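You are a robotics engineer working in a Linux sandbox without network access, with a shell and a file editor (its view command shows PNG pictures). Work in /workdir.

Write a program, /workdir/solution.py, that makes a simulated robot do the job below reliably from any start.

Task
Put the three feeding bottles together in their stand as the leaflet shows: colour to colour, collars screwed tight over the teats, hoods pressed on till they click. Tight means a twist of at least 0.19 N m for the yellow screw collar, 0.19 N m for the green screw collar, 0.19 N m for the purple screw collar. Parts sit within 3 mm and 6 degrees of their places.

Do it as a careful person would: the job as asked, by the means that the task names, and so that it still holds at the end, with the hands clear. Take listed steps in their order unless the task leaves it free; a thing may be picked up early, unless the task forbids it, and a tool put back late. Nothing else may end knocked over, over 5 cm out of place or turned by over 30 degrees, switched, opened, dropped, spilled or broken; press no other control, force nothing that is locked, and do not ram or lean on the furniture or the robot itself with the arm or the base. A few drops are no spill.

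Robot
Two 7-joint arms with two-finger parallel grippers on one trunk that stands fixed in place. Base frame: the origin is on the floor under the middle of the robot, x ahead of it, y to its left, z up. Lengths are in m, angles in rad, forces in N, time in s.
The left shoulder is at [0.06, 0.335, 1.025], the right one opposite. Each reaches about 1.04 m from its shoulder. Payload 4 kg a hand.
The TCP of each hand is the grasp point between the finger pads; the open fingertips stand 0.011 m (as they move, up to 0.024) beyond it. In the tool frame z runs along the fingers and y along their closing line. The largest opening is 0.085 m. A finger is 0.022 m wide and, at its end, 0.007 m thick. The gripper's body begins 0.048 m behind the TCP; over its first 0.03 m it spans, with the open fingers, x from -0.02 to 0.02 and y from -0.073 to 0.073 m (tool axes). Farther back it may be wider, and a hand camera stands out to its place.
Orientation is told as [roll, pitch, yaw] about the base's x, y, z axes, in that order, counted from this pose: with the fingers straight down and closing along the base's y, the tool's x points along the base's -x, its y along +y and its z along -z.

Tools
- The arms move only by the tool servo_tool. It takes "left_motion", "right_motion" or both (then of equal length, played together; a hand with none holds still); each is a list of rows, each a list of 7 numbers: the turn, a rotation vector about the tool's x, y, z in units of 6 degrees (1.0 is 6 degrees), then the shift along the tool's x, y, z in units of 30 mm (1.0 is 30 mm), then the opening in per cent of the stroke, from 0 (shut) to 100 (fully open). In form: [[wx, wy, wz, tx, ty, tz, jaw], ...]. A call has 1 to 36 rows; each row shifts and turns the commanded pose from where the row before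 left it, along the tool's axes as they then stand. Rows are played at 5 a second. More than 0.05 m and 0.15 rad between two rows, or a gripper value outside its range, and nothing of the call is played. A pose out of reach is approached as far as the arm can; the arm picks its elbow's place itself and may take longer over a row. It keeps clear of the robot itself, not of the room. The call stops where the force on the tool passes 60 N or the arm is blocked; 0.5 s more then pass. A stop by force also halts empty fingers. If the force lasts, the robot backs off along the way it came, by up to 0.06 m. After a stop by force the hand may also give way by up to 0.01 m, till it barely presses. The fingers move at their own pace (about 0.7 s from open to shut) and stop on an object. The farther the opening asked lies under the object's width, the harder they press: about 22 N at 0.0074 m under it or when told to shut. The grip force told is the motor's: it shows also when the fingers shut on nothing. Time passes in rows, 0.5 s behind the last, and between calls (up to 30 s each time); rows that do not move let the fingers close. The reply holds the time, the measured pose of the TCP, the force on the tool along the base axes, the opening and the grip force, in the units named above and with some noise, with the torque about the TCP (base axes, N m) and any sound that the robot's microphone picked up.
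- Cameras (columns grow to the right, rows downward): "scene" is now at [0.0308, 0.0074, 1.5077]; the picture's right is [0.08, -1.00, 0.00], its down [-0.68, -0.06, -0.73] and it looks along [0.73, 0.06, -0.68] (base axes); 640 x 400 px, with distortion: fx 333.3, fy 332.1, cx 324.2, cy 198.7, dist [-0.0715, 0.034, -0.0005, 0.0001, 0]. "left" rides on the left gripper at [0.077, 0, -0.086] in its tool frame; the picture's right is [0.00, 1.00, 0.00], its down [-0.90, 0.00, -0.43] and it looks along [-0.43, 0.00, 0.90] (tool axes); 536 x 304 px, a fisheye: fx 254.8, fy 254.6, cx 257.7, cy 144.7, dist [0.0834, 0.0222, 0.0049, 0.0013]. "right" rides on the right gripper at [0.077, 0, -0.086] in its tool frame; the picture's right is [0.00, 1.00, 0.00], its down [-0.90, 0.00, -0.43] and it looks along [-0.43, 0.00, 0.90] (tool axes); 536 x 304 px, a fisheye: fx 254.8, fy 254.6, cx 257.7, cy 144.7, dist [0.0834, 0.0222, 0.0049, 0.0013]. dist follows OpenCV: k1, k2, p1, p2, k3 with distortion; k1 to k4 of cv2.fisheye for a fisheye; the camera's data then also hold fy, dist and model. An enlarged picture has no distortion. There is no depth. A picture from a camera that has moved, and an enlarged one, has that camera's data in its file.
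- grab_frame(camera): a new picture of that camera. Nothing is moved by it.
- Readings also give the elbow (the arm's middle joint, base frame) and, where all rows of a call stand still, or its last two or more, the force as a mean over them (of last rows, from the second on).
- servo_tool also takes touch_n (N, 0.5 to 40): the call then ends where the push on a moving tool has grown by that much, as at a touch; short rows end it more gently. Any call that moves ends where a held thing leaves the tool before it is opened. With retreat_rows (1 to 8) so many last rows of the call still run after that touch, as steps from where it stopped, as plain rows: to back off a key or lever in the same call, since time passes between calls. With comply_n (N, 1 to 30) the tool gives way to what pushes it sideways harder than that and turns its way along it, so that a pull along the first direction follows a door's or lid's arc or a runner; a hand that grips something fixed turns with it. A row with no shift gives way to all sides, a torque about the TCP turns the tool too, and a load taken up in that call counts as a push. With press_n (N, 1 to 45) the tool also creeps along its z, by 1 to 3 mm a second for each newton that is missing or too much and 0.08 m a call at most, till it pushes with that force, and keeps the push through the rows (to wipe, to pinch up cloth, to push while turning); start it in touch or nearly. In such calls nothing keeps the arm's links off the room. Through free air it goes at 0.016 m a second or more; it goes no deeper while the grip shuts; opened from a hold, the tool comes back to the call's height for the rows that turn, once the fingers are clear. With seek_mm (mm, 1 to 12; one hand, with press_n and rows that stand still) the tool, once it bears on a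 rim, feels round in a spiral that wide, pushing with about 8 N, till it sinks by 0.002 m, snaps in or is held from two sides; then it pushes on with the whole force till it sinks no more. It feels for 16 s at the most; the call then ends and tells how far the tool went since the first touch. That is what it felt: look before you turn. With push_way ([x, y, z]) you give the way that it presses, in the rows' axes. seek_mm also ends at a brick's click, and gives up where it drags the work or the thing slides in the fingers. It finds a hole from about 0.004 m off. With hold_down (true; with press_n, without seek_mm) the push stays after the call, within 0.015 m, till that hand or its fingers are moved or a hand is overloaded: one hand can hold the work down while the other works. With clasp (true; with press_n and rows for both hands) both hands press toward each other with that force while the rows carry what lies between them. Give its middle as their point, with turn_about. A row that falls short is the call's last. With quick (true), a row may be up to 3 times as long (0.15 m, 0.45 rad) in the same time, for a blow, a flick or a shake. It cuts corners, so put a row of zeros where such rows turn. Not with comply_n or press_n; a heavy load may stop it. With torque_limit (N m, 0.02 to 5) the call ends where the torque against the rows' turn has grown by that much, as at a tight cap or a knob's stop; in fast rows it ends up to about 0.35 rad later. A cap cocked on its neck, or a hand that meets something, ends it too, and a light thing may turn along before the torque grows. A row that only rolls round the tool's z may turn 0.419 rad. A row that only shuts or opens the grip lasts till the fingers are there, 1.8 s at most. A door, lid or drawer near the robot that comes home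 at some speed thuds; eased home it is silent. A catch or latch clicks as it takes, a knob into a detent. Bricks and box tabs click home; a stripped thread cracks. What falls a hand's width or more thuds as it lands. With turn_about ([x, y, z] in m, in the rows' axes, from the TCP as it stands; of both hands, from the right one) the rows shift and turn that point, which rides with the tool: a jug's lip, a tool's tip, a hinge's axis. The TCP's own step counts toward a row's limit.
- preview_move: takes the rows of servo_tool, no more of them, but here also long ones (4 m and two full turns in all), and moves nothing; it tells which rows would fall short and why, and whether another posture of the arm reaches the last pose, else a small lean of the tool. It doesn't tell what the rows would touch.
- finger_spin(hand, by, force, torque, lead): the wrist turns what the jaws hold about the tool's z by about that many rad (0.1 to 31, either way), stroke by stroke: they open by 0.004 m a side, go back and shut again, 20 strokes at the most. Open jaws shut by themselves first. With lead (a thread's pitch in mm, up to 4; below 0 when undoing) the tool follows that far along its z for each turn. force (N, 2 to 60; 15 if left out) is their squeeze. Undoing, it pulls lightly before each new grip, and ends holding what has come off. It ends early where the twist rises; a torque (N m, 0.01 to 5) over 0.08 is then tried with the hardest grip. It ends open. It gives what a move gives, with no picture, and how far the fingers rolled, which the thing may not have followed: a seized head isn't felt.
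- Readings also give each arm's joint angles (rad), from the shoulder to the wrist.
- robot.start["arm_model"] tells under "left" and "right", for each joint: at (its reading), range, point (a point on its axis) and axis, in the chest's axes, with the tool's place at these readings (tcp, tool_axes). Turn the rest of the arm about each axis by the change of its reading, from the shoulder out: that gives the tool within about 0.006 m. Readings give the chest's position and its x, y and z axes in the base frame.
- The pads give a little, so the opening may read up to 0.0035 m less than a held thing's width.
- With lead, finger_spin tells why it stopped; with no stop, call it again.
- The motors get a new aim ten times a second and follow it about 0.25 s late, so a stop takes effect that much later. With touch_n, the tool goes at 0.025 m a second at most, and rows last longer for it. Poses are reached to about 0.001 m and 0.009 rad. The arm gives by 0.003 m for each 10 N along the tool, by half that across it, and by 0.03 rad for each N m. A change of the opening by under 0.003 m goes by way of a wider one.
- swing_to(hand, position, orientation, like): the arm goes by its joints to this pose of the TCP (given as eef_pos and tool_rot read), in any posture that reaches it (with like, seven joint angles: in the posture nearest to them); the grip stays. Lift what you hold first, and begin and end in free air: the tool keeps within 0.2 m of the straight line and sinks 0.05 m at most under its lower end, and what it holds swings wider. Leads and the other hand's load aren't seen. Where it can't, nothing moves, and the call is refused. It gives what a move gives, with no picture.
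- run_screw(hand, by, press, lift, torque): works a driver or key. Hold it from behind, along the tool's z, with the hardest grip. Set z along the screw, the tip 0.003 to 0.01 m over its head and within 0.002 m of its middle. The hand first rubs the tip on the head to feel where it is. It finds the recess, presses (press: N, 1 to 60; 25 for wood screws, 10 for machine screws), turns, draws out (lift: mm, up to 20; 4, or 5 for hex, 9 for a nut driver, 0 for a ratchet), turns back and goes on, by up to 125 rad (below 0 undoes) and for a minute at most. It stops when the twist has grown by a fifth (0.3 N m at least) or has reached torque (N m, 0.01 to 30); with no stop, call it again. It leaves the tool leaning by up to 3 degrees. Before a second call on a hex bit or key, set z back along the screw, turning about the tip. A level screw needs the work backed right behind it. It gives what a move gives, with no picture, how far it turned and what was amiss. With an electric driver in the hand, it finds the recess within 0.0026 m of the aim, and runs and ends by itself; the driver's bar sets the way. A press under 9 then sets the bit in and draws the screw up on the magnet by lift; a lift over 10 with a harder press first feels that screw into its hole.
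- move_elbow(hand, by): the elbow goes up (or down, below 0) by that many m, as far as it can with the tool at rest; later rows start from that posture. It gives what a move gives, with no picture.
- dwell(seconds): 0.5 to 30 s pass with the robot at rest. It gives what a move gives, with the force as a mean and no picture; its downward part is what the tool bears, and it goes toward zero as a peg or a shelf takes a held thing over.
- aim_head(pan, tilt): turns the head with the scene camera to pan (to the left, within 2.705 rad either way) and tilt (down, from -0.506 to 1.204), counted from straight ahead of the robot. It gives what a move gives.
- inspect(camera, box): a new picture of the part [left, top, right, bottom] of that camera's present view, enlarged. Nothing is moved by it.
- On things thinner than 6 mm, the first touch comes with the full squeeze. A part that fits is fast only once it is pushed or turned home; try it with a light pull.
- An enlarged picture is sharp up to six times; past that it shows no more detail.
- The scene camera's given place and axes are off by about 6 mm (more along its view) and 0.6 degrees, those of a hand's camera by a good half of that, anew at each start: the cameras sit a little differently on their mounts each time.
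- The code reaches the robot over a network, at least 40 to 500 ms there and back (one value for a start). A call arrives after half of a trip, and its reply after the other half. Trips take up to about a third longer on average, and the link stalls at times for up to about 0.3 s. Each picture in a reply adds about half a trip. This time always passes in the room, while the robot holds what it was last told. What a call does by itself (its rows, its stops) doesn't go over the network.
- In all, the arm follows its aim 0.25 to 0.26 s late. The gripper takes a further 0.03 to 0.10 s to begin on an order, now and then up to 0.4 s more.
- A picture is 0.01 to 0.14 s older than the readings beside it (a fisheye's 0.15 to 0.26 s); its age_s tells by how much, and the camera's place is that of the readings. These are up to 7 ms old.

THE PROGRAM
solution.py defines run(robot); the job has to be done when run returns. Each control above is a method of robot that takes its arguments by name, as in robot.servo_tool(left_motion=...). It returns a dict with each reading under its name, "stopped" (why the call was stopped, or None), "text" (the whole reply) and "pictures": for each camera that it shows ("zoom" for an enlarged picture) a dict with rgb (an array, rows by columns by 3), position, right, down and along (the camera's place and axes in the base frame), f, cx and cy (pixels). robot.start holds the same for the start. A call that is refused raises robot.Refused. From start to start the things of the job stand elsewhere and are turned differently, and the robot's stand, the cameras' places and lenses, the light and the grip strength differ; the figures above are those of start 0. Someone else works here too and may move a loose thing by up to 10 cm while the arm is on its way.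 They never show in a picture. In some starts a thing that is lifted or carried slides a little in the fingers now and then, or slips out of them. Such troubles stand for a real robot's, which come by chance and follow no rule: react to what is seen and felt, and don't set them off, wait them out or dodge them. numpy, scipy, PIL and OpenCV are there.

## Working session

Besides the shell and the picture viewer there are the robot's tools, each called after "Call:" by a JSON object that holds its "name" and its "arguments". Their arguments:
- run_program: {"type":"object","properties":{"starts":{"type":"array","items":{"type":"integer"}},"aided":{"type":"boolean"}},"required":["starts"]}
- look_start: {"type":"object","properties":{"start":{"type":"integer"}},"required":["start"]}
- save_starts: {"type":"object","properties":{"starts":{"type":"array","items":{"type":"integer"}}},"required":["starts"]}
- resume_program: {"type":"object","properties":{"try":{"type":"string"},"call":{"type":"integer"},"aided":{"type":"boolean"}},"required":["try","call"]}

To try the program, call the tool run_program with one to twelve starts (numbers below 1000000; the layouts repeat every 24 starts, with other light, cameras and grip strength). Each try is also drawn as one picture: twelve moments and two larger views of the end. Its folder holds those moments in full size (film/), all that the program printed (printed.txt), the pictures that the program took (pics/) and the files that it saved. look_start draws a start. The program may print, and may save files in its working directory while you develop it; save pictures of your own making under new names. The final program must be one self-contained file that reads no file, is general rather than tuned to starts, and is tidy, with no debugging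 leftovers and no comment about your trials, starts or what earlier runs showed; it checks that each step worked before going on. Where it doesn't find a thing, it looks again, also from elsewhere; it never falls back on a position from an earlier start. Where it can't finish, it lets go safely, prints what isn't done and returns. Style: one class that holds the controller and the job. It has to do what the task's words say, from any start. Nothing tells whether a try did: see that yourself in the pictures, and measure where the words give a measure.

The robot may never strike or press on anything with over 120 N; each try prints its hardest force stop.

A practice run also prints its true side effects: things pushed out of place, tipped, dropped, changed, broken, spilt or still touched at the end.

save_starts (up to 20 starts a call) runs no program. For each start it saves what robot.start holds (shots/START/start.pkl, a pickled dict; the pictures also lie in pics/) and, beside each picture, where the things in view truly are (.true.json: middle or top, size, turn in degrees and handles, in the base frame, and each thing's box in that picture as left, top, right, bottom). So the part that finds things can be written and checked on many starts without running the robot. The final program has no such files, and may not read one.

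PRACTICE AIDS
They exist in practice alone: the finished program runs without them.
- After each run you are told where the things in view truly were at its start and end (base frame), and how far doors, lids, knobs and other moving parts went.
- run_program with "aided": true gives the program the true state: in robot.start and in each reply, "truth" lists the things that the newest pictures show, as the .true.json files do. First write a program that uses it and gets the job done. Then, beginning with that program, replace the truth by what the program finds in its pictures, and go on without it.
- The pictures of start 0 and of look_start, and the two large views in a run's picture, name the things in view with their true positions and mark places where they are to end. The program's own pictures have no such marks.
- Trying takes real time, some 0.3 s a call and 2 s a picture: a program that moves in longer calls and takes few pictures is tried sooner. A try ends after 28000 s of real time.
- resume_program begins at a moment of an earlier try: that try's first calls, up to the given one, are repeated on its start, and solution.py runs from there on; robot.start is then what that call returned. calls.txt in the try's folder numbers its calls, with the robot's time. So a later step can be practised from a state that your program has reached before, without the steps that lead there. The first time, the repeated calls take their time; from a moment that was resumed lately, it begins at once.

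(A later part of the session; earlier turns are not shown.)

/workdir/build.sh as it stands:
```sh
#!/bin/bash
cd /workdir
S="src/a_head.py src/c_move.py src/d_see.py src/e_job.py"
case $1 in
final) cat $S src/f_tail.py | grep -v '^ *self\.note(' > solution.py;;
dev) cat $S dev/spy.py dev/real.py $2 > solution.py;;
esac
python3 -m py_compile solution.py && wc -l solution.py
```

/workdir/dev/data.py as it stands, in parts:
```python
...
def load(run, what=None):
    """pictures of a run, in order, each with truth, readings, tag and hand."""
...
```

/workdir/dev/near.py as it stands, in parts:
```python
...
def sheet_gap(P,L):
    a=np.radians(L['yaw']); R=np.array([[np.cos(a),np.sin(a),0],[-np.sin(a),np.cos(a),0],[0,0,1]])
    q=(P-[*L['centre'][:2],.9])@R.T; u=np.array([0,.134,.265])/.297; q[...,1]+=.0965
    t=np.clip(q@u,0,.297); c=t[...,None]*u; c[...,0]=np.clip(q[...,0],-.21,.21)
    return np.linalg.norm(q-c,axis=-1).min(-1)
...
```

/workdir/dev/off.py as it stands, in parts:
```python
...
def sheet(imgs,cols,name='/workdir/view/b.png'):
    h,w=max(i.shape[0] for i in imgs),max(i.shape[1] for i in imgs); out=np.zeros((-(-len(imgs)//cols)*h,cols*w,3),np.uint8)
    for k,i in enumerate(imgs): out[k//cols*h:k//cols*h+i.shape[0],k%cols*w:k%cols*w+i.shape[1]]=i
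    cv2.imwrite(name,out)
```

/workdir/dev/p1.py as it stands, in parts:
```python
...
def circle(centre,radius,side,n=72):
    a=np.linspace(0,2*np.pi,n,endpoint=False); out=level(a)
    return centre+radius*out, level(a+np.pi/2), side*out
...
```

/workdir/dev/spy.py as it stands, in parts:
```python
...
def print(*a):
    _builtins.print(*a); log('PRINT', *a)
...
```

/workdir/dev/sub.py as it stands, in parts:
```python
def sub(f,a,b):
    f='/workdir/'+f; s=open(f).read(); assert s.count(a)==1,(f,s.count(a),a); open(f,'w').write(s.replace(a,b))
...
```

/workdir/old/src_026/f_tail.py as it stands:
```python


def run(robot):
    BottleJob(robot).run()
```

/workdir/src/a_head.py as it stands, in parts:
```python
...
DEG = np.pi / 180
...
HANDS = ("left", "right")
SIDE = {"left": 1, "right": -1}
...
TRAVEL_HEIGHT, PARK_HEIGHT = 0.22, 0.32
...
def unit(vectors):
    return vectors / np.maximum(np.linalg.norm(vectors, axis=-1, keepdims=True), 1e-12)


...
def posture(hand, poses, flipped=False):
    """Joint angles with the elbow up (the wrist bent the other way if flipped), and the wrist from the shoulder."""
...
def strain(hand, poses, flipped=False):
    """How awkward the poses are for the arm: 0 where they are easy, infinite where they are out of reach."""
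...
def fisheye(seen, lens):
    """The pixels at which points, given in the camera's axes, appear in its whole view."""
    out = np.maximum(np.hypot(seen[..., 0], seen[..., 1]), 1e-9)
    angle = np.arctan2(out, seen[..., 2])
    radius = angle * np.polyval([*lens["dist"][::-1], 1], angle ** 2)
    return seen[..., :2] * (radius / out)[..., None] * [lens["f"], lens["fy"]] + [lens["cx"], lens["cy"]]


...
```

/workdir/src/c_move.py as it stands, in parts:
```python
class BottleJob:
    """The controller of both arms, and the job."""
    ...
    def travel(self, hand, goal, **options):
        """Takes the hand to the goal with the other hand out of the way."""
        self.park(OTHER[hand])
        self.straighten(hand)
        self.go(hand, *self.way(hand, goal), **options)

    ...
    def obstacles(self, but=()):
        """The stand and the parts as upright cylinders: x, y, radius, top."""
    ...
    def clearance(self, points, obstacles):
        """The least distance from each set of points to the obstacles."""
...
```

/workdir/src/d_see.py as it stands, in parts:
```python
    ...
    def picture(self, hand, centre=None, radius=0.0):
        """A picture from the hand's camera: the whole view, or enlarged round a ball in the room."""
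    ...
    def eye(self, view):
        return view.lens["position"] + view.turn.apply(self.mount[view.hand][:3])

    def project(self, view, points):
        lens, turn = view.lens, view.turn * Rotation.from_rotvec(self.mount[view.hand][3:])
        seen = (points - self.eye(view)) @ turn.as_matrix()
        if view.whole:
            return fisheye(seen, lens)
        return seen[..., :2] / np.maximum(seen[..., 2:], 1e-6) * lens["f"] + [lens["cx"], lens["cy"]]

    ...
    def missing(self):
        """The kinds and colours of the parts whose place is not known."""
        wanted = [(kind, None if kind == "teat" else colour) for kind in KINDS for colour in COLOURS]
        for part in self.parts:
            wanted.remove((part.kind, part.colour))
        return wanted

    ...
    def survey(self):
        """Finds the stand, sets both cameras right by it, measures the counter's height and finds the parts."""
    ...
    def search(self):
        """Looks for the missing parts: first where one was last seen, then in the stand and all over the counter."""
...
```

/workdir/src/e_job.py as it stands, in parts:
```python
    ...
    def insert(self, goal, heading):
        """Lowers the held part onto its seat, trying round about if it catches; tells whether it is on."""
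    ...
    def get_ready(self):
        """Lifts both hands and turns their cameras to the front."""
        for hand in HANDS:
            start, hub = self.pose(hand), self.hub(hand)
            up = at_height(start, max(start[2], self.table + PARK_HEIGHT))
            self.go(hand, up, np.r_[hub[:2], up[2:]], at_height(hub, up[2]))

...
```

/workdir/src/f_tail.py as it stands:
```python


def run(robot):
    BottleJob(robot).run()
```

View /workdir/view/b.png

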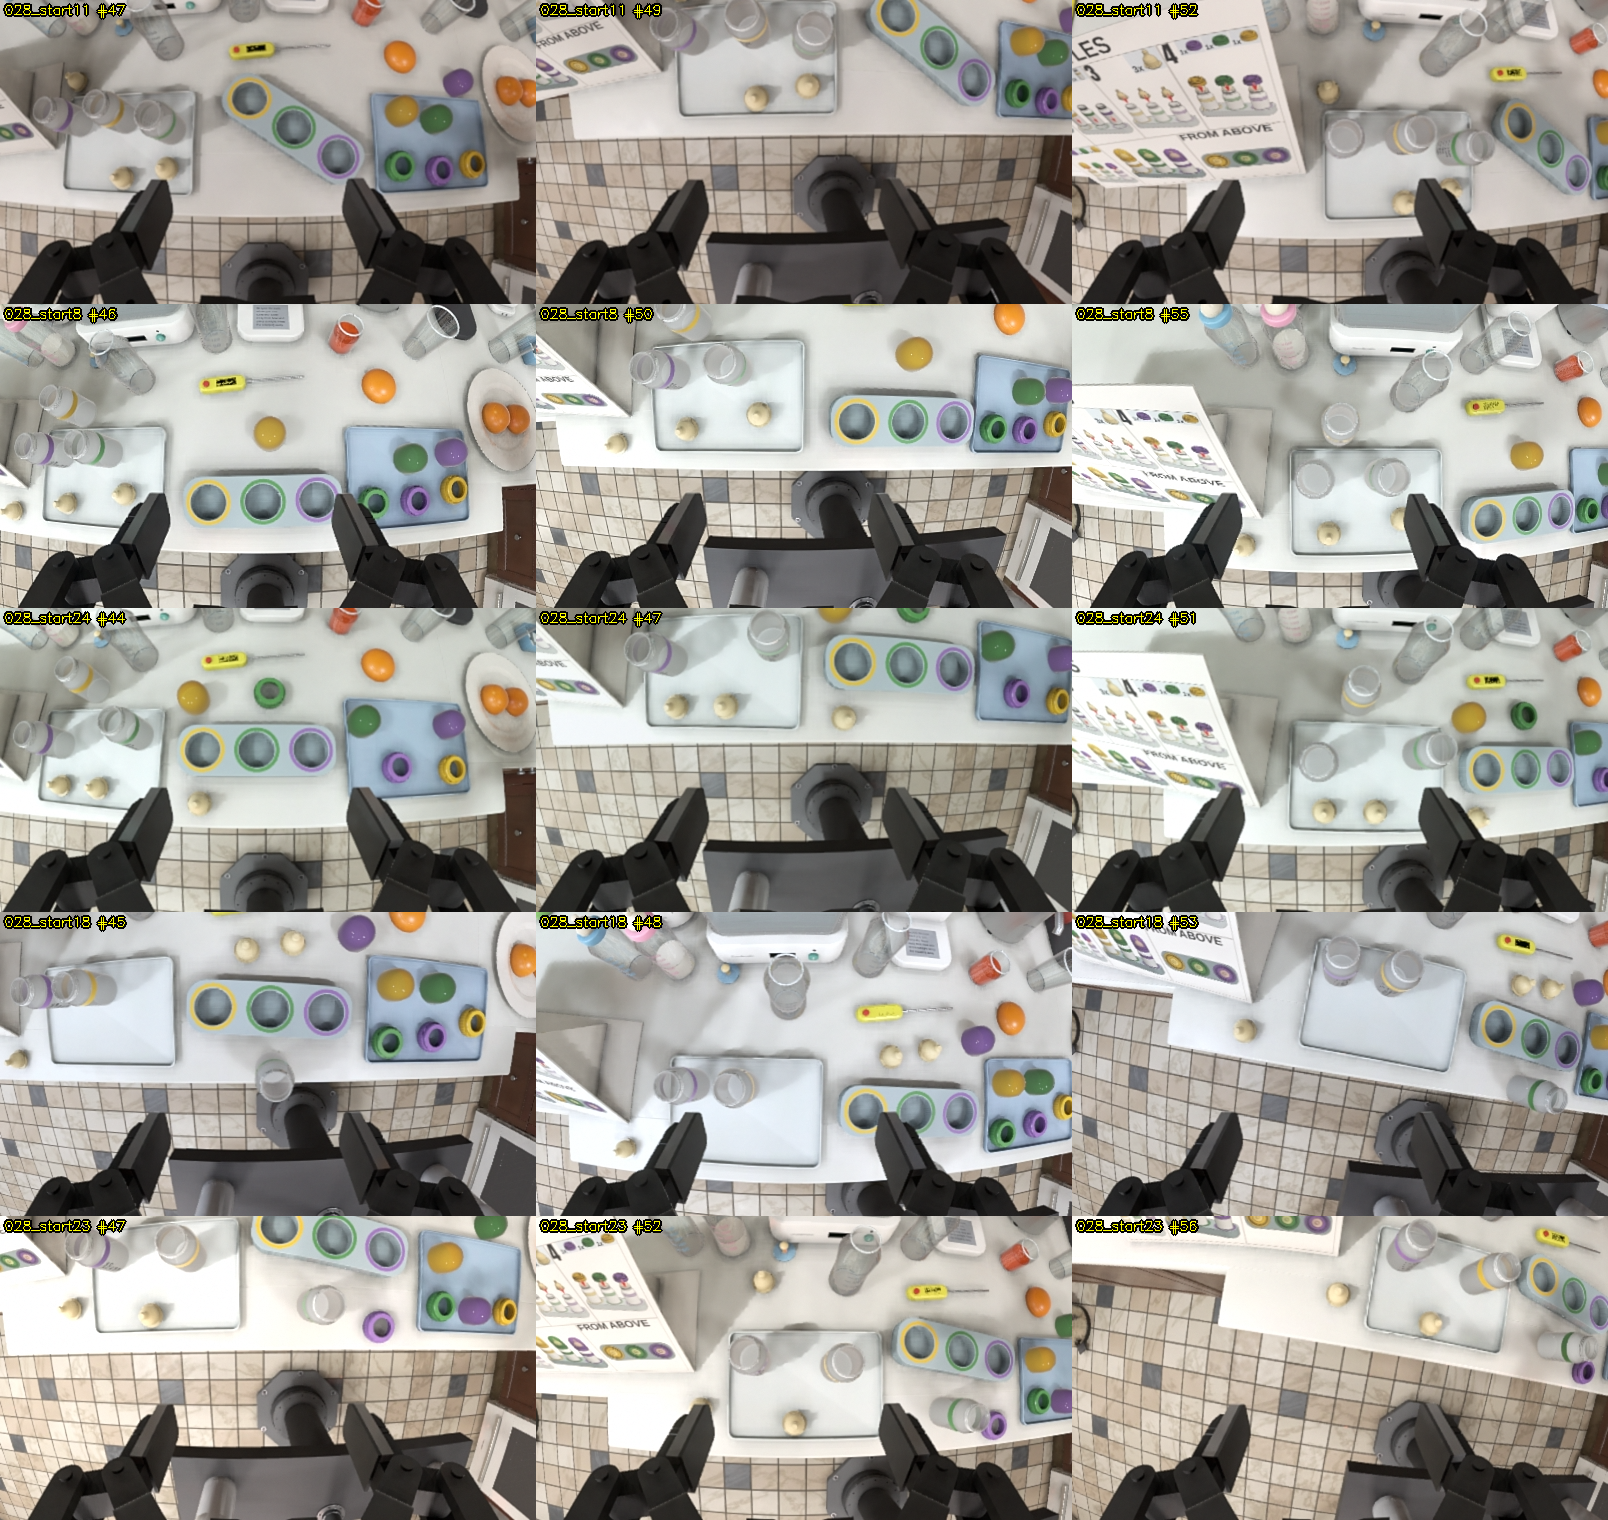

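```bash
cd /workdir; cat > /tmp/p.py <<'E'
exec(open('/workdir/src/a_head.py').read())
np.set_printoptions(precision=2,suppress=True)
for x,y in ((.52,.42),(.56,.45),(.58,.5),(.55,.52)):
  for h in (30,45,60):
    for l in (45,55,62):
        p=np.array([x,y,1.22,h*DEG,l*DEG]); print(x,y,h,l,round(float(strain('left',p)),1),posture('left',p)[0])
E
python3 /tmp/p.py
```

```text
0.52 0.42 30 45 7.9 [ 0.09 -0.1  -0.    1.69  0.53  0.94 -0.79]
0.52 0.42 30 55 13.0 [ 0.17 -0.16 -0.    1.87  0.83  0.79 -1.1 ]
0.52 0.42 30 62 16.2 [ 0.23 -0.18 -0.    1.99  1.1   0.74 -1.38]
0.52 0.42 45 45 2.6 [ 0.22 -0.   -0.    1.6   0.71  1.17 -1.17]
0.52 0.42 45 55 4.5 [ 0.32 -0.03 -0.    1.76  0.96  1.11 -1.43]
0.52 0.42 45 62 5.5 [ 0.39 -0.04 -0.    1.87  1.15  1.1  -1.63]
0.52 0.42 60 45 0.0 [ 0.29  0.12 -0.    1.46  0.77  1.4  -1.41]
0.52 0.42 60 55 0.1 [ 0.38  0.12 -0.    1.6   0.97  1.37 -1.61]
0.52 0.42 60 62 0.2 [ 0.44  0.13 -0.    1.69  1.11  1.38 -1.75]
0.56 0.45 30 45 2.9 [-0.02 -0.01  0.    1.6   0.46  0.88 -0.68]
0.56 0.45 30 55 6.5 [ 0.04 -0.07 -0.    1.79  0.76  0.69 -0.98]
0.56 0.45 30 62 9.1 [ 0.08 -0.1  -0.    1.92  1.07  0.61 -1.3 ]
0.56 0.45 45 45 0.4 [ 0.11  0.08 -0.    1.51  0.67  1.1  -1.07]
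0.56 0.45 45 55 1.5 [ 0.2   0.04 -0.    1.68  0.94  1.   -1.34]
0.56 0.45 45 62 2.3 [ 0.25  0.03 -0.    1.8   1.15  0.98 -1.56]
0.56 0.45 60 45 0.0 [ 0.19  0.2  -0.    1.37  0.76  1.34 -1.33]
0.56 0.45 60 55 0.0 [ 0.27  0.18 -0.    1.52  0.97  1.29 -1.54]
0.56 0.45 60 62 0.0 [ 0.32  0.19 -0.    1.62  1.12  1.29 -1.69]
0.58 0.5 30 45 1.0 [-0.17  0.05  0.    1.54  0.34  0.83 -0.49]
0.58 0.5 30 55 3.7 [-0.13 -0.02  0.    1.74  0.61  0.58 -0.77]
0.58 0.5 30 62 6.5 [-0.1  -0.05  0.    1.87  0.97  0.46 -1.13]
0.58 0.5 45 45 0.0 [-0.03  0.12  0.    1.46  0.61  1.02 -0.94]
0.58 0.5 45 55 0.7 [ 0.04  0.07 -0.    1.65  0.89  0.88 -1.23]
0.58 0.5 45 62 1.4 [ 0.09  0.06 -0.    1.77  1.14  0.84 -1.48]
0.58 0.5 60 45 0.0 [ 0.06  0.23 -0.    1.32  0.73  1.26 -1.22]
0.58 0.5 60 55 0.0 [ 0.14  0.2  -0.    1.49  0.96  1.18 -1.45]
0.58 0.5 60 62 0.0 [ 0.18  0.2  -0.    1.6   1.13  1.17 -1.63]
0.55 0.52 30 45 3.0 [-0.25 -0.01  0.    1.6   0.27  0.8  -0.39]
0.55 0.52 30 55 7.2 [-0.21 -0.08  0.    1.8   0.51  0.54 -0.63]
0.55 0.52 30 62 11.3 [-0.19 -0.11  0.    1.93  0.86  0.39 -0.99]
0.55 0.52 45 45 0.9 [-0.09  0.05  0.    1.54  0.58  0.98 -0.88]
0.55 0.52 45 55 2.9 [-0.02  0.    0.    1.72  0.87  0.84 -1.18]
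0.55 0.52 45 62 4.4 [ 0.03 -0.02 -0.    1.85  1.14  0.79 -1.45]
0.55 0.52 60 45 0.0 [ 0.01  0.16 -0.    1.42  0.72  1.21 -1.2 ]
0.55 0.52 60 55 0.0 [ 0.09  0.13 -0.    1.59  0.96  1.14 -1.44]
0.55 0.52 60 62 0.1 [ 0.15  0.12 -0.    1.69  1.14  1.12 -1.62]
```

```bash
cd /workdir; cat > dev/survey.py <<'E'
def MAIN(job):
    job.get_ready(); job.survey()
    print('after survey missing', job.missing(), 'table', job.table)
    if job.missing(): job.search(); print('after search missing', job.missing())
    out = {}
    for hand in HANDS:
        pose = np.array([0.56, SIDE[hand] * 0.45, job.table + PARK_HEIGHT, SIDE[hand] * 45 * DEG, 55 * DEG]); out[hand] = []
        for shift in ([0, 0, 0.03], [0, 0, 0], [-0.02, SIDE[hand] * 0.02, 0]):
            job.travel(hand, pose + [*shift, 0, 0], rest=3)
            out[hand].append(job.picture(hand))
    _pickle.dump({k: v for k, v in vars(job).items() if k not in ('robot', 'state')} | {'views': out, 'read': {k: v for k, v in job.state.items() if k != 'pictures'}}, open('stereo.pkl', 'wb'))
E
./build.sh dev dev/survey.py
```

```text
1703 solution.py
```

Call:
{"name": "run_program", "arguments": {"starts": [2,19,36,11,8,18,22,10], "aided": true}}

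```text
start 2: the program ran to its end; ended at 140 s after 85 calls; force stops 0; side effects: none; picture: runs/029_start2/film.png
truly, at the start (base frame, m): bottle stand middle [0.56, 0.09, 0.915], turned -90.0 degrees; yellow feeding bottle middle [0.489, 0.577, 0.954], turned -85.0 degrees; wide teat middle [0.497, 0.37, 0.926], turned -5.0 degrees; green feeding bottle middle [0.475, 0.101, 0.954], turned 93.0 degrees; wide teat middle [0.644, 0.229, 0.922], turned -106.0 degrees; purple feeding bottle middle [0.602, 0.468, 0.958], turned -70.0 degrees; wide teat middle [0.498, 0.303, 0.926], turned 171.0 degrees; yellow screw collar middle [0.54, -0.298, 0.914], turned -70.0 degrees; yellow bottle hood middle [0.625, -0.11, 0.927], turned 105.0 degrees; green screw collar middle [0.483, -0.111, 0.915], turned 0.0 degrees; green bottle hood middle [0.618, -0.205, 0.927], turned -90.0 degrees; purple screw collar middle [0.53, -0.204, 0.914], turned -90.0 degrees; purple bottle hood middle [0.618, -0.291, 0.927], turned -90.0 degrees; bottle tray middle [0.558, 0.382, 0.906], turned -90.0 degrees; collar tray middle [0.574, -0.205, 0.906], turned -90.0 degrees; clear feeding bottle middle [0.745, 0.31, 0.975], turned -90.0 degrees
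truly, at the end (base frame, m): bottle stand middle [0.56, 0.09, 0.915], turned -90.0 degrees; yellow feeding bottle middle [0.489, 0.577, 0.954], turned -85.0 degrees; wide teat middle [0.497, 0.37, 0.926], turned -5.0 degrees; wide teat middle [0.644, 0.229, 0.922], turned -106.0 degrees; purple feeding bottle middle [0.602, 0.468, 0.958], turned -70.0 degrees; wide teat middle [0.498, 0.303, 0.926], turned 171.0 degrees; yellow screw collar middle [0.54, -0.298, 0.914], turned -70.0 degrees; yellow bottle hood middle [0.625, -0.11, 0.927], turned 105.0 degrees; green bottle hood middle [0.618, -0.205, 0.927], turned -90.0 degrees; purple screw collar middle [0.53, -0.204, 0.914], turned -90.0 degrees; purple bottle hood middle [0.618, -0.291, 0.927], turned -90.0 degrees; orange half middle [0.68, -0.438, 0.922], turned -90.0 degrees; orange half middle [0.68, -0.512, 0.922], turned -90.0 degrees; fruit plate middle [0.68, -0.475, 0.908], turned -90.0 degrees; soda bottle middle [0.86, -0.52, 1.012], turned -90.0 degrees; soda maker gas button middle [0.94, -0.39, 1.238], slid to -0.0 (shut 0.0, open 0.006)
truly, parts that move: formula water dispenser amount dial turns from 0 (shut) to 110 (open) degrees: 0 at the start, 0 to 0 on the way, 0 at the end; formula water dispenser start button slides from 0 (shut) to 3 (open) mm: -0 at the start, -0 to -0 on the way, -0 at the end; probe thermometer power button slides from 0 (shut) to 2 (open) mm: -0 at the start, -0 to -0 on the way, -0 at the end; soda maker gas button slides from 0 (shut) to 6 (open) mm: -0 at the start, -0 to -0 on the way, -0 at the end; steam steriliser lid turns from 0 (shut) to 88 (open) degrees: -0 at the start, -0 to -0 on the way, -0 at the end
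after survey missing [] table 0.9004596333596895
clock 139.6 troubles 0

start 19: the program ran to its end; ended at 145 s after 69 calls; force stops 0; side effects: none; picture: runs/029_start19/film.png
truly, at the start (base frame, m): bottle stand middle [0.66, 0.04, 0.915], turned -90.0 degrees; yellow feeding bottle middle [0.721, 0.343, 0.958], turned -110.0 degrees; wide teat middle [0.725, 0.235, 0.926], turned -30.0 degrees; green feeding bottle middle [0.616, 0.252, 0.958], turned 145.0 degrees; wide teat middle [0.646, 0.4, 0.926], turned 176.0 degrees; purple feeding bottle middle [0.721, 0.429, 0.958], turned -70.0 degrees; wide teat middle [0.564, 0.051, 0.922], turned 20.0 degrees; yellow screw collar middle [0.63, -0.329, 0.914], turned -88.0 degrees; yellow bottle hood middle [0.757, 0.022, 0.923], turned -158.0 degrees; green screw collar middle [0.632, -0.15, 0.914], turned 84.0 degrees; green bottle hood middle [0.715, -0.24, 0.927], turned -88.0 degrees; purple screw collar middle [0.632, -0.257, 0.914], turned 1.0 degrees; purple bottle hood middle [0.717, -0.163, 0.927], turned -162.0 degrees; collar tray middle [0.671, -0.242, 0.906], turned -88.0 degrees
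truly, at the end (base frame, m): bottle stand middle [0.66, 0.04, 0.915], turned -90.0 degrees; yellow feeding bottle middle [0.721, 0.343, 0.958], turned -110.0 degrees; wide teat middle [0.725, 0.235, 0.926], turned -30.0 degrees; green feeding bottle middle [0.616, 0.252, 0.958], turned 145.0 degrees; wide teat middle [0.646, 0.4, 0.926], turned 176.0 degrees; purple feeding bottle middle [0.721, 0.429, 0.958], turned -70.0 degrees; wide teat middle [0.564, 0.051, 0.922], turned 20.0 degrees; yellow screw collar middle [0.63, -0.329, 0.914], turned -88.0 degrees; yellow bottle hood middle [0.757, 0.022, 0.923], turned -158.0 degrees; green screw collar middle [0.632, -0.15, 0.914], turned 84.0 degrees; green bottle hood middle [0.715, -0.24, 0.927], turned -88.0 degrees; purple screw collar middle [0.632, -0.257, 0.914], turned 1.0 degrees; purple bottle hood middle [0.717, -0.163, 0.927], turned -162.0 degrees; orange half middle [0.78, -0.488, 0.922], turned -90.0 degrees; orange half middle [0.78, -0.562, 0.922], turned -90.0 degrees; fruit plate middle [0.78, -0.525, 0.908], turned -90.0 degrees
truly, parts that move: formula water dispenser amount dial turns from 0 (shut) to 110 (open) degrees: 0 at the start, 0 to 0 on the way, 0 at the end; probe thermometer power button slides from 0 (shut) to 2 (open) mm: -0 at the start, -0 to -0 on the way, -0 at the end
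after survey missing [] table 0.9003286003269669
clock 143.9 troubles 0

start 36: the program ran to its end; ended at 140 s after 72 calls; force stops 0; side effects: none; picture: runs/029_start36/film.png
truly, at the start (base frame, m): bottle stand middle [0.659, 0.077, 0.915], turned -90.0 degrees; yellow feeding bottle middle [0.764, 0.22, 0.954], turned 173.0 degrees; wide teat middle [0.6, 0.34, 0.926], turned 143.0 degrees; green feeding bottle middle [0.7, 0.514, 0.958], turned -16.0 degrees; wide teat middle [0.589, 0.581, 0.922], turned -82.0 degrees; purple feeding bottle middle [0.689, 0.402, 0.958], turned 10.0 degrees; wide teat middle [0.561, 0.189, 0.922], turned 29.0 degrees; yellow screw collar middle [0.614, -0.288, 0.914], turned -90.0 degrees; yellow bottle hood middle [0.785, -0.243, 0.923], turned -83.0 degrees; green screw collar middle [0.614, -0.116, 0.914], turned -90.0 degrees; green bottle hood middle [0.702, -0.202, 0.927], turned -90.0 degrees; purple screw collar middle [0.54, 0.061, 0.91], turned 58.0 degrees; purple bottle hood middle [0.702, -0.288, 0.927], turned -90.0 degrees; bottle tray middle [0.66, 0.417, 0.906], turned -98.0 degrees
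truly, at the end (base frame, m): bottle stand middle [0.659, 0.077, 0.915], turned -90.0 degrees; yellow feeding bottle middle [0.764, 0.22, 0.954], turned 173.0 degrees; wide teat middle [0.6, 0.34, 0.926], turned 143.0 degrees; green feeding bottle middle [0.7, 0.514, 0.958], turned -16.0 degrees; wide teat middle [0.589, 0.581, 0.922], turned -82.0 degrees; purple feeding bottle middle [0.689, 0.402, 0.958], turned 10.0 degrees; wide teat middle [0.561, 0.189, 0.922], turned 29.0 degrees; yellow screw collar middle [0.614, -0.288, 0.914], turned -90.0 degrees; yellow bottle hood middle [0.785, -0.243, 0.923], turned -83.0 degrees; green screw collar middle [0.614, -0.116, 0.914], turned -90.0 degrees; green bottle hood middle [0.702, -0.202, 0.927], turned -90.0 degrees; purple screw collar middle [0.54, 0.061, 0.91], turned 58.0 degrees; purple bottle hood middle [0.702, -0.288, 0.927], turned -90.0 degrees; orange half middle [0.78, -0.438, 0.922], turned -90.0 degrees; orange half middle [0.78, -0.512, 0.922], turned -90.0 degrees; fruit plate middle [0.78, -0.475, 0.908], turned -90.0 degrees
truly, parts that move: formula water dispenser amount dial turns from 0 (shut) to 110 (open) degrees: 0 at the start, 0 to 0 on the way, 0 at the end; probe thermometer power button slides from 0 (shut) to 2 (open) mm: -0 at the start, -0 to -0 on the way, -0 at the end
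after survey missing [] table 0.9000374742583832
clock 139.5 troubles 0

start 11: the program ran to its end; ended at 130 s after 70 calls; force stops 0; side effects: none; picture: runs/029_start11/film.png
truly, at the start (base frame, m): bottle stand middle [0.63, -0.02, 0.915], turned -124.0 degrees; yellow feeding bottle middle [0.652, 0.282, 0.958], turned -110.0 degrees; wide teat middle [0.544, 0.279, 0.926], turned -7.0 degrees; green feeding bottle middle [0.632, 0.192, 0.958], turned -177.0 degrees; wide teat middle [0.735, 0.406, 0.922], turned 0.0 degrees; purple feeding bottle middle [0.647, 0.383, 0.958], turned 136.0 degrees; wide teat middle [0.562, 0.196, 0.926], turned -90.0 degrees; yellow screw collar middle [0.564, -0.388, 0.914], turned -90.0 degrees; yellow bottle hood middle [0.665, -0.226, 0.927], turned 108.0 degrees; green screw collar middle [0.564, -0.216, 0.914], turned -90.0 degrees; green bottle hood middle [0.652, -0.302, 0.927], turned -90.0 degrees; purple screw collar middle [0.554, -0.303, 0.914], turned -163.0 degrees; purple bottle hood middle [0.733, -0.377, 0.923], turned -114.0 degrees; collar tray middle [0.608, -0.302, 0.906], turned -90.0 degrees; bottle tray middle [0.608, 0.282, 0.906], turned -90.0 degrees; clear feeding bottle middle [0.795, 0.21, 0.975], turned -90.0 degrees
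truly, at the end (base frame, m): bottle stand middle [0.63, -0.02, 0.915], turned -124.0 degrees; yellow feeding bottle middle [0.652, 0.282, 0.958], turned -110.0 degrees; wide teat middle [0.544, 0.279, 0.926], turned -7.0 degrees; green feeding bottle middle [0.632, 0.192, 0.958], turned -177.0 degrees; wide teat middle [0.735, 0.406, 0.922], turned 0.0 degrees; purple feeding bottle middle [0.647, 0.383, 0.958], turned 136.0 degrees; wide teat middle [0.562, 0.196, 0.926], turned -90.0 degrees; yellow screw collar middle [0.564, -0.388, 0.914], turned -90.0 degrees; yellow bottle hood middle [0.665, -0.226, 0.927], turned 108.0 degrees; green screw collar middle [0.564, -0.216, 0.914], turned -90.0 degrees; green bottle hood middle [0.652, -0.302, 0.927], turned -90.0 degrees; purple screw collar middle [0.554, -0.303, 0.914], turned -163.0 degrees; purple bottle hood middle [0.733, -0.377, 0.923], turned -114.0 degrees; orange half middle [0.73, -0.538, 0.922], turned -90.0 degrees; collar tray middle [0.608, -0.302, 0.906], turned -90.0 degrees; fruit plate middle [0.73, -0.575, 0.908], turned -90.0 degrees
truly, parts that move: formula water dispenser amount dial turns from 0 (shut) to 110 (open) degrees: 0 at the start, 0 to 0 on the way, 0 at the end; probe thermometer power button slides from 0 (shut) to 2 (open) mm: -0 at the start, -0 to -0 on the way, -0 at the end; formula water dispenser start button slides from 0 (shut) to 3 (open) mm: -0 at the start, -0 to -0 on the way, -0 at the end
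after survey missing [] table 0.9000780774904706
clock 129.6 troubles 0

start 8: the program ran to its end; ended at 128 s after 81 calls; force stops 0; side effects: none; picture: runs/029_start8/film.png
truly, at the start (base frame, m): bottle stand middle [0.523, 0.028, 0.915], turned -89.0 degrees; yellow feeding bottle middle [0.684, 0.381, 0.954], turned 83.0 degrees; wide teat middle [0.48, 0.548, 0.922], turned 33.0 degrees; green feeding bottle middle [0.604, 0.311, 0.958], turned -107.0 degrees; wide teat middle [0.506, 0.399, 0.926], turned -139.0 degrees; purple feeding bottle middle [0.602, 0.418, 0.958], turned -70.0 degrees; wide teat middle [0.529, 0.273, 0.926], turned 8.0 degrees; yellow screw collar middle [0.53, -0.344, 0.914], turned 81.0 degrees; yellow bottle hood middle [0.637, 0.015, 0.923], turned -40.0 degrees; green screw collar middle [0.514, -0.166, 0.914], turned -90.0 degrees; green bottle hood middle [0.591, -0.242, 0.927], turned -105.0 degrees; purple screw collar middle [0.514, -0.252, 0.914], turned -90.0 degrees; purple bottle hood middle [0.602, -0.338, 0.927], turned -90.0 degrees; collar tray middle [0.558, -0.252, 0.906], turned -90.0 degrees; bottle tray middle [0.558, 0.332, 0.906], turned -90.0 degrees; squeezed orange peel middle [0.735, -0.2, 0.913], turned -90.0 degrees
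truly, at the end (base frame, m): bottle stand middle [0.523, 0.028, 0.915], turned -89.0 degrees; yellow feeding bottle middle [0.684, 0.381, 0.954], turned 83.0 degrees; wide teat middle [0.48, 0.548, 0.922], turned 33.0 degrees; green feeding bottle middle [0.604, 0.311, 0.958], turned -107.0 degrees; wide teat middle [0.506, 0.399, 0.926], turned -139.0 degrees; purple feeding bottle middle [0.602, 0.418, 0.958], turned -70.0 degrees; wide teat middle [0.529, 0.273, 0.926], turned 8.0 degrees; yellow bottle hood middle [0.637, 0.015, 0.923], turned -40.0 degrees; green screw collar middle [0.514, -0.166, 0.914], turned -90.0 degrees; green bottle hood middle [0.591, -0.242, 0.927], turned -105.0 degrees; purple screw collar middle [0.514, -0.252, 0.914], turned -90.0 degrees; purple bottle hood middle [0.602, -0.338, 0.927], turned -90.0 degrees; orange half middle [0.68, -0.488, 0.922], turned -90.0 degrees; orange half middle [0.68, -0.562, 0.922], turned -90.0 degrees; fruit plate middle [0.68, -0.525, 0.908], turned -90.0 degrees; collar tray middle [0.558, -0.252, 0.906], turned -90.0 degrees
truly, parts that move: formula water dispenser amount dial turns from 0 (shut) to 110 (open) degrees: 0 at the start, 0 to 0 on the way, 0 at the end; formula water dispenser start button slides from 0 (shut) to 3 (open) mm: -0 at the start, -0 to -0 on the way, -0 at the end; probe thermometer power button slides from 0 (shut) to 2 (open) mm: -0 at the start, -0 to -0 on the way, -0 at the end
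after survey missing [] table 0.899967585054376
clock 127.4 troubles 0

start 18: the program ran to its end; ended at 167 s after 82 calls; force stops 0; side effects: none; picture: runs/029_start18/film.png
truly, at the start (base frame, m): bottle stand middle [0.558, 0.196, 0.915], turned -93.0 degrees; yellow feeding bottle middle [0.602, 0.485, 0.958], turned -111.0 degrees; wide teat middle [0.479, 0.713, 0.922], turned -81.0 degrees; green feeding bottle middle [0.459, 0.192, 0.954], turned -87.0 degrees; wide teat middle [0.653, 0.231, 0.922], turned -63.0 degrees; purple feeding bottle middle [0.604, 0.571, 0.958], turned -71.0 degrees; wide teat middle [0.665, 0.157, 0.922], turned 48.0 degrees; yellow screw collar middle [0.543, -0.197, 0.914], turned -157.0 degrees; yellow bottle hood middle [0.602, -0.016, 0.927], turned -90.0 degrees; green screw collar middle [0.504, -0.009, 0.914], turned -8.0 degrees; green bottle hood middle [0.602, -0.102, 0.927], turned -90.0 degrees; purple screw collar middle [0.514, -0.102, 0.914], turned -90.0 degrees; purple bottle hood middle [0.684, 0.053, 0.923], turned -1.0 degrees; collar tray middle [0.558, -0.102, 0.906], turned -90.0 degrees; squeezed orange peel middle [0.735, -0.05, 0.913], turned -90.0 degrees; orange half middle [0.68, -0.338, 0.922], turned -90.0 degrees
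truly, at the end (base frame, m): bottle stand middle [0.558, 0.196, 0.915], turned -93.0 degrees; yellow feeding bottle middle [0.602, 0.485, 0.958], turned -111.0 degrees; wide teat middle [0.479, 0.713, 0.922], turned -81.0 degrees; green feeding bottle middle [0.459, 0.192, 0.954], turned -87.0 degrees; wide teat middle [0.653, 0.231, 0.922], turned -63.0 degrees; purple feeding bottle middle [0.604, 0.571, 0.958], turned -71.0 degrees; wide teat middle [0.665, 0.157, 0.922], turned 48.0 degrees; yellow screw collar middle [0.543, -0.197, 0.914], turned -157.0 degrees; yellow bottle hood middle [0.602, -0.016, 0.927], turned -90.0 degrees; green screw collar middle [0.504, -0.009, 0.914], turned -8.0 degrees; green bottle hood middle [0.602, -0.102, 0.927], turned -90.0 degrees; purple screw collar middle [0.514, -0.102, 0.914], turned -90.0 degrees; purple bottle hood middle [0.684, 0.053, 0.923], turned -1.0 degrees; orange half middle [0.68, -0.412, 0.922], turned -90.0 degrees; fruit plate middle [0.68, -0.375, 0.908], turned -90.0 degrees; orange half middle [0.68, -0.338, 0.922], turned -90.0 degrees
truly, parts that move: formula water dispenser amount dial turns from 0 (shut) to 110 (open) degrees: 0 at the start, 0 to 0 on the way, 0 at the end; probe thermometer power button slides from 0 (shut) to 2 (open) mm: -0 at the start, -0 to -0 on the way, -0 at the end; formula water dispenser start button slides from 0 (shut) to 3 (open) mm: -0 at the start, -0 to -0 on the way, -0 at the end
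after survey missing [] table 0.8994233806478805
clock 166.3 troubles 0

start 22: the program ran to its end; ended at 119 s after 72 calls; force stops 0; side effects: none; picture: runs/029_start22/film.png
truly, at the start (base frame, m): bottle stand middle [0.61, 0.14, 0.915], turned -90.0 degrees; yellow feeding bottle middle [0.642, 0.441, 0.958], turned -113.0 degrees; wide teat middle [0.557, 0.531, 0.926], turned -93.0 degrees; green feeding bottle middle [0.637, 0.355, 0.958], turned -93.0 degrees; wide teat middle [0.52, 0.245, 0.922], turned 79.0 degrees; purple feeding bottle middle [0.647, 0.526, 0.958], turned -73.0 degrees; wide teat middle [0.521, 0.176, 0.922], turned -77.0 degrees; yellow screw collar middle [0.575, -0.176, 0.914], turned 35.0 degrees; yellow bottle hood middle [0.71, 0.234, 0.923], turned -76.0 degrees; green screw collar middle [0.599, -0.05, 0.914], turned -180.0 degrees; green bottle hood middle [0.663, -0.145, 0.927], turned -92.0 degrees; purple screw collar middle [0.705, 0.072, 0.91], turned -72.0 degrees; purple bottle hood middle [0.661, -0.231, 0.927], turned -92.0 degrees; collar tray middle [0.619, -0.144, 0.906], turned -92.0 degrees
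truly, at the end (base frame, m): bottle stand middle [0.61, 0.14, 0.915], turned -90.0 degrees; yellow feeding bottle middle [0.642, 0.441, 0.958], turned -113.0 degrees; wide teat middle [0.557, 0.531, 0.926], turned -93.0 degrees; green feeding bottle middle [0.637, 0.355, 0.958], turned -93.0 degrees; purple feeding bottle middle [0.647, 0.526, 0.958], turned -73.0 degrees; yellow screw collar middle [0.575, -0.176, 0.914], turned 35.0 degrees; yellow bottle hood middle [0.71, 0.234, 0.923], turned -76.0 degrees; green screw collar middle [0.599, -0.05, 0.914], turned -180.0 degrees; green bottle hood middle [0.663, -0.145, 0.927], turned -92.0 degrees; purple screw collar middle [0.705, 0.072, 0.91], turned -72.0 degrees; purple bottle hood middle [0.661, -0.231, 0.927], turned -92.0 degrees; orange half middle [0.73, -0.462, 0.922], turned -90.0 degrees; orange half middle [0.73, -0.388, 0.922], turned -90.0 degrees; fruit plate middle [0.73, -0.425, 0.908], turned -90.0 degrees; soda bottle middle [0.91, -0.47, 1.012], turned -90.0 degrees; bottle tray middle [0.598, 0.443, 0.906], turned -93.0 degrees
truly, parts that move: formula water dispenser amount dial turns from 0 (shut) to 110 (open) degrees: 0 at the start, 0 to 0 on the way, 0 at the end; formula water dispenser start button slides from 0 (shut) to 3 (open) mm: -0 at the start, -0 to -0 on the way, -0 at the end; probe thermometer power button slides from 0 (shut) to 2 (open) mm: -0 at the start, -0 to -0 on the way, -0 at the end
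after survey missing [] table 0.899380870469612
clock 119.0 troubles 0

start 10: the program ran to its end; ended at 125 s after 75 calls; force stops 0; side effects: none; picture: runs/029_start10/film.png
truly, at the start (base frame, m): bottle stand middle [0.61, 0.09, 0.915], turned -90.0 degrees; yellow feeding bottle middle [0.659, 0.375, 0.958], turned -108.0 degrees; wide teat middle [0.566, 0.457, 0.926], turned -88.0 degrees; green feeding bottle middle [0.663, 0.289, 0.958], turned -88.0 degrees; wide teat middle [0.554, 0.646, 0.922], turned -61.0 degrees; purple feeding bottle middle [0.656, 0.461, 0.958], turned -68.0 degrees; wide teat middle [0.55, 0.367, 0.926], turned 11.0 degrees; yellow screw collar middle [0.551, -0.293, 0.914], turned -89.0 degrees; yellow bottle hood middle [0.709, -0.018, 0.923], turned 120.0 degrees; green screw collar middle [0.522, 0.002, 0.91], turned -180.0 degrees; green bottle hood middle [0.638, -0.206, 0.927], turned -89.0 degrees; purple screw collar middle [0.532, -0.121, 0.914], turned -18.0 degrees; purple bottle hood middle [0.732, -0.294, 0.923], turned -50.0 degrees; collar tray middle [0.594, -0.206, 0.906], turned -89.0 degrees; bottle tray middle [0.615, 0.373, 0.906], turned -88.0 degrees
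truly, at the end (base frame, m): bottle stand middle [0.61, 0.09, 0.915], turned -90.0 degrees; yellow feeding bottle middle [0.659, 0.375, 0.958], turned -108.0 degrees; wide teat middle [0.566, 0.457, 0.926], turned -88.0 degrees; green feeding bottle middle [0.663, 0.289, 0.958], turned -88.0 degrees; wide teat middle [0.554, 0.646, 0.922], turned -61.0 degrees; purple feeding bottle middle [0.656, 0.461, 0.958], turned -68.0 degrees; wide teat middle [0.55, 0.367, 0.926], turned 11.0 degrees; yellow screw collar middle [0.551, -0.293, 0.914], turned -89.0 degrees; yellow bottle hood middle [0.709, -0.018, 0.923], turned 120.0 degrees; green screw collar middle [0.522, 0.002, 0.91], turned -180.0 degrees; green bottle hood middle [0.638, -0.206, 0.927], turned -89.0 degrees; purple screw collar middle [0.532, -0.121, 0.914], turned -18.0 degrees; purple bottle hood middle [0.732, -0.294, 0.923], turned -50.0 degrees; orange half middle [0.73, -0.438, 0.922], turned -90.0 degrees; orange half middle [0.73, -0.512, 0.922], turned -90.0 degrees; fruit plate middle [0.73, -0.475, 0.908], turned -90.0 degrees
truly, parts that move: formula water dispenser amount dial turns from 0 (shut) to 110 (open) degrees: 0 at the start, 0 to 0 on the way, 0 at the end; formula water dispenser start button slides from 0 (shut) to 3 (open) mm: -0 at the start, -0 to -0 on the way, -0 at the end; probe thermometer power button slides from 0 (shut) to 2 (open) mm: -0 at the start, -0 to -0 on the way, -0 at the end
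after survey missing [] table 0.8997101193646977
clock 124.7 troubles 0
```

```bash
cd /workdir; python3 - <<'E'
exec(open('dev/sub.py').read())
print(open('dev/sub.py').read())
E
cat > dev/stereo.py <<'E'
import sys,pickle,glob,json,time; sys.path.insert(0,'/workdir/dev')
from off import *
from near import sheet_gap
def job_of(f):
    S=pickle.load(open(f,'rb')); j=BottleJob(SimpleNamespace(start=S['read'])); vars(j).update({k:v for k,v in S.items() if k!='read'}); j.note=lambda *a:None; return j
def stereo(self,views):
    greys=[cv2.cvtColor(view.lens["rgb"], cv2.COLOR_RGB2GRAY) for view in views]
    corners=cv2.goodFeaturesToTrack(greys[1],1000,0.02,5)
    lens=views[1].lens
    flat=cv2.fisheye.undistortPoints(corners,np.array([[lens["f"],0,lens["cx"]],[0,lens["fy"],lens["cy"]],[0,0,1]]),np.array(lens["dist"]))
    rays=(views[1].turn*Rotation.from_rotvec(self.mount[views[1].hand][3:])).apply(np.insert(flat[:,0],2,1,1))
    points=self.eye(views[1])+unit(rays)[:,None]*(1/np.linspace(1/0.14,1/1.5,400))[:,None]
    miss=np.max([np.linalg.norm(self.project(views[k],points)-cv2.calcOpticalFlowPyrLK(greys[1],greys[k],corners,None,winSize=(15,15))[0],axis=-1) for k in (0,2)],0)
    return points[np.arange(len(points)),miss.argmin(1)],miss.min(1),corners[:,0]
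imgs=[]
for f in sorted(glob.glob('/workdir/runs/029*/stereo.pkl')):
    j=job_of(f); d=f.rsplit('/',1)[0]
    L=next((t for l in open(d+'/truth.jsonl') if 'leaflet' in l for t in json.loads(l)['truth'] if 'leaflet' in t['name']),None)
    for hand in HANDS:
        t0=time.time(); P,m,c=stereo(j,j.views[hand]); ok=(m<1)&(P[:,2]>j.table+.05)&(P[:,0]<.95)
        free=j.clearance(P[:,None],j.obstacles())>0.015
        g=sheet_gap(P[:,None].copy(),L) if L else 0*m
        print(d[-10:],hand,len(P),ok.sum(),(ok&free).sum(),'on leaflet',(ok&free&(g<.01)).sum(),'median gap',np.median(g[ok&free&(g<.03)]).round(4) if (ok&free&(g<.03)).any() else '',f'{time.time()-t0:.2f}s')
        img=np.ascontiguousarray(j.views[hand][1].lens['rgb'][:,:,::-1])
        for p,o,fr,gg in zip(c,ok,free,g):
            if o: cv2.circle(img,tuple(int(v) for v in p),2,(255,0,0) if not fr else (0,170,0) if gg<.01 else (0,0,255),-1)
        imgs.append(img)
sheet(imgs[:12],4)
E
python3 dev/stereo.py
```

```text
def sub(f,a,b):
    f='/workdir/'+f; s=open(f).read(); assert s.count(a)==1,(f,s.count(a),a); open(f,'w').write(s.replace(a,b))
def between(f,a,b,new):
    f='/workdir/'+f; s=open(f).read(); i=s.index(a); k=s.index(b,i) if b else len(s); open(f,'w').write(s[:i]+new+s[k:])

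29_start10 left 602 173 170 on leaflet 170 median gap 0.0 0.15s
29_start10 right 530 32 32 on leaflet 32 median gap 0.0 0.13s
29_start11 left 704 246 246 on leaflet 217 median gap 0.0046 0.18s
29_start11 right 552 16 16 on leaflet 0 median gap  0.13s
29_start18 left 474 117 116 on leaflet 116 median gap 0.0 0.10s
29_start18 right 418 24 24 on leaflet 24 median gap 0.0 0.09s
29_start19 left 581 192 192 on leaflet 146 median gap 0.0056 0.14s
29_start19 right 357 9 9 on leaflet 0 median gap  0.08s
029_start2 left 613 135 135 on leaflet 103 median gap 0.0065 0.15s
029_start2 right 464 22 22 on leaflet 0 median gap  0.10s
29_start22 left 571 150 149 on leaflet 149 median gap 0.0 0.14s
29_start22 right 484 22 22 on leaflet 22 median gap 0.0 0.11s
29_start36 left 524 58 58 on leaflet 58 median gap 0.0 0.12s
29_start36 right 472 26 26 on leaflet 26 median gap 0.0 0.10s
029_start8 left 599 196 196 on leaflet 131 median gap 0.0078 0.13s
029_start8 right 548 30 30 on leaflet 0 median gap  0.12s
```

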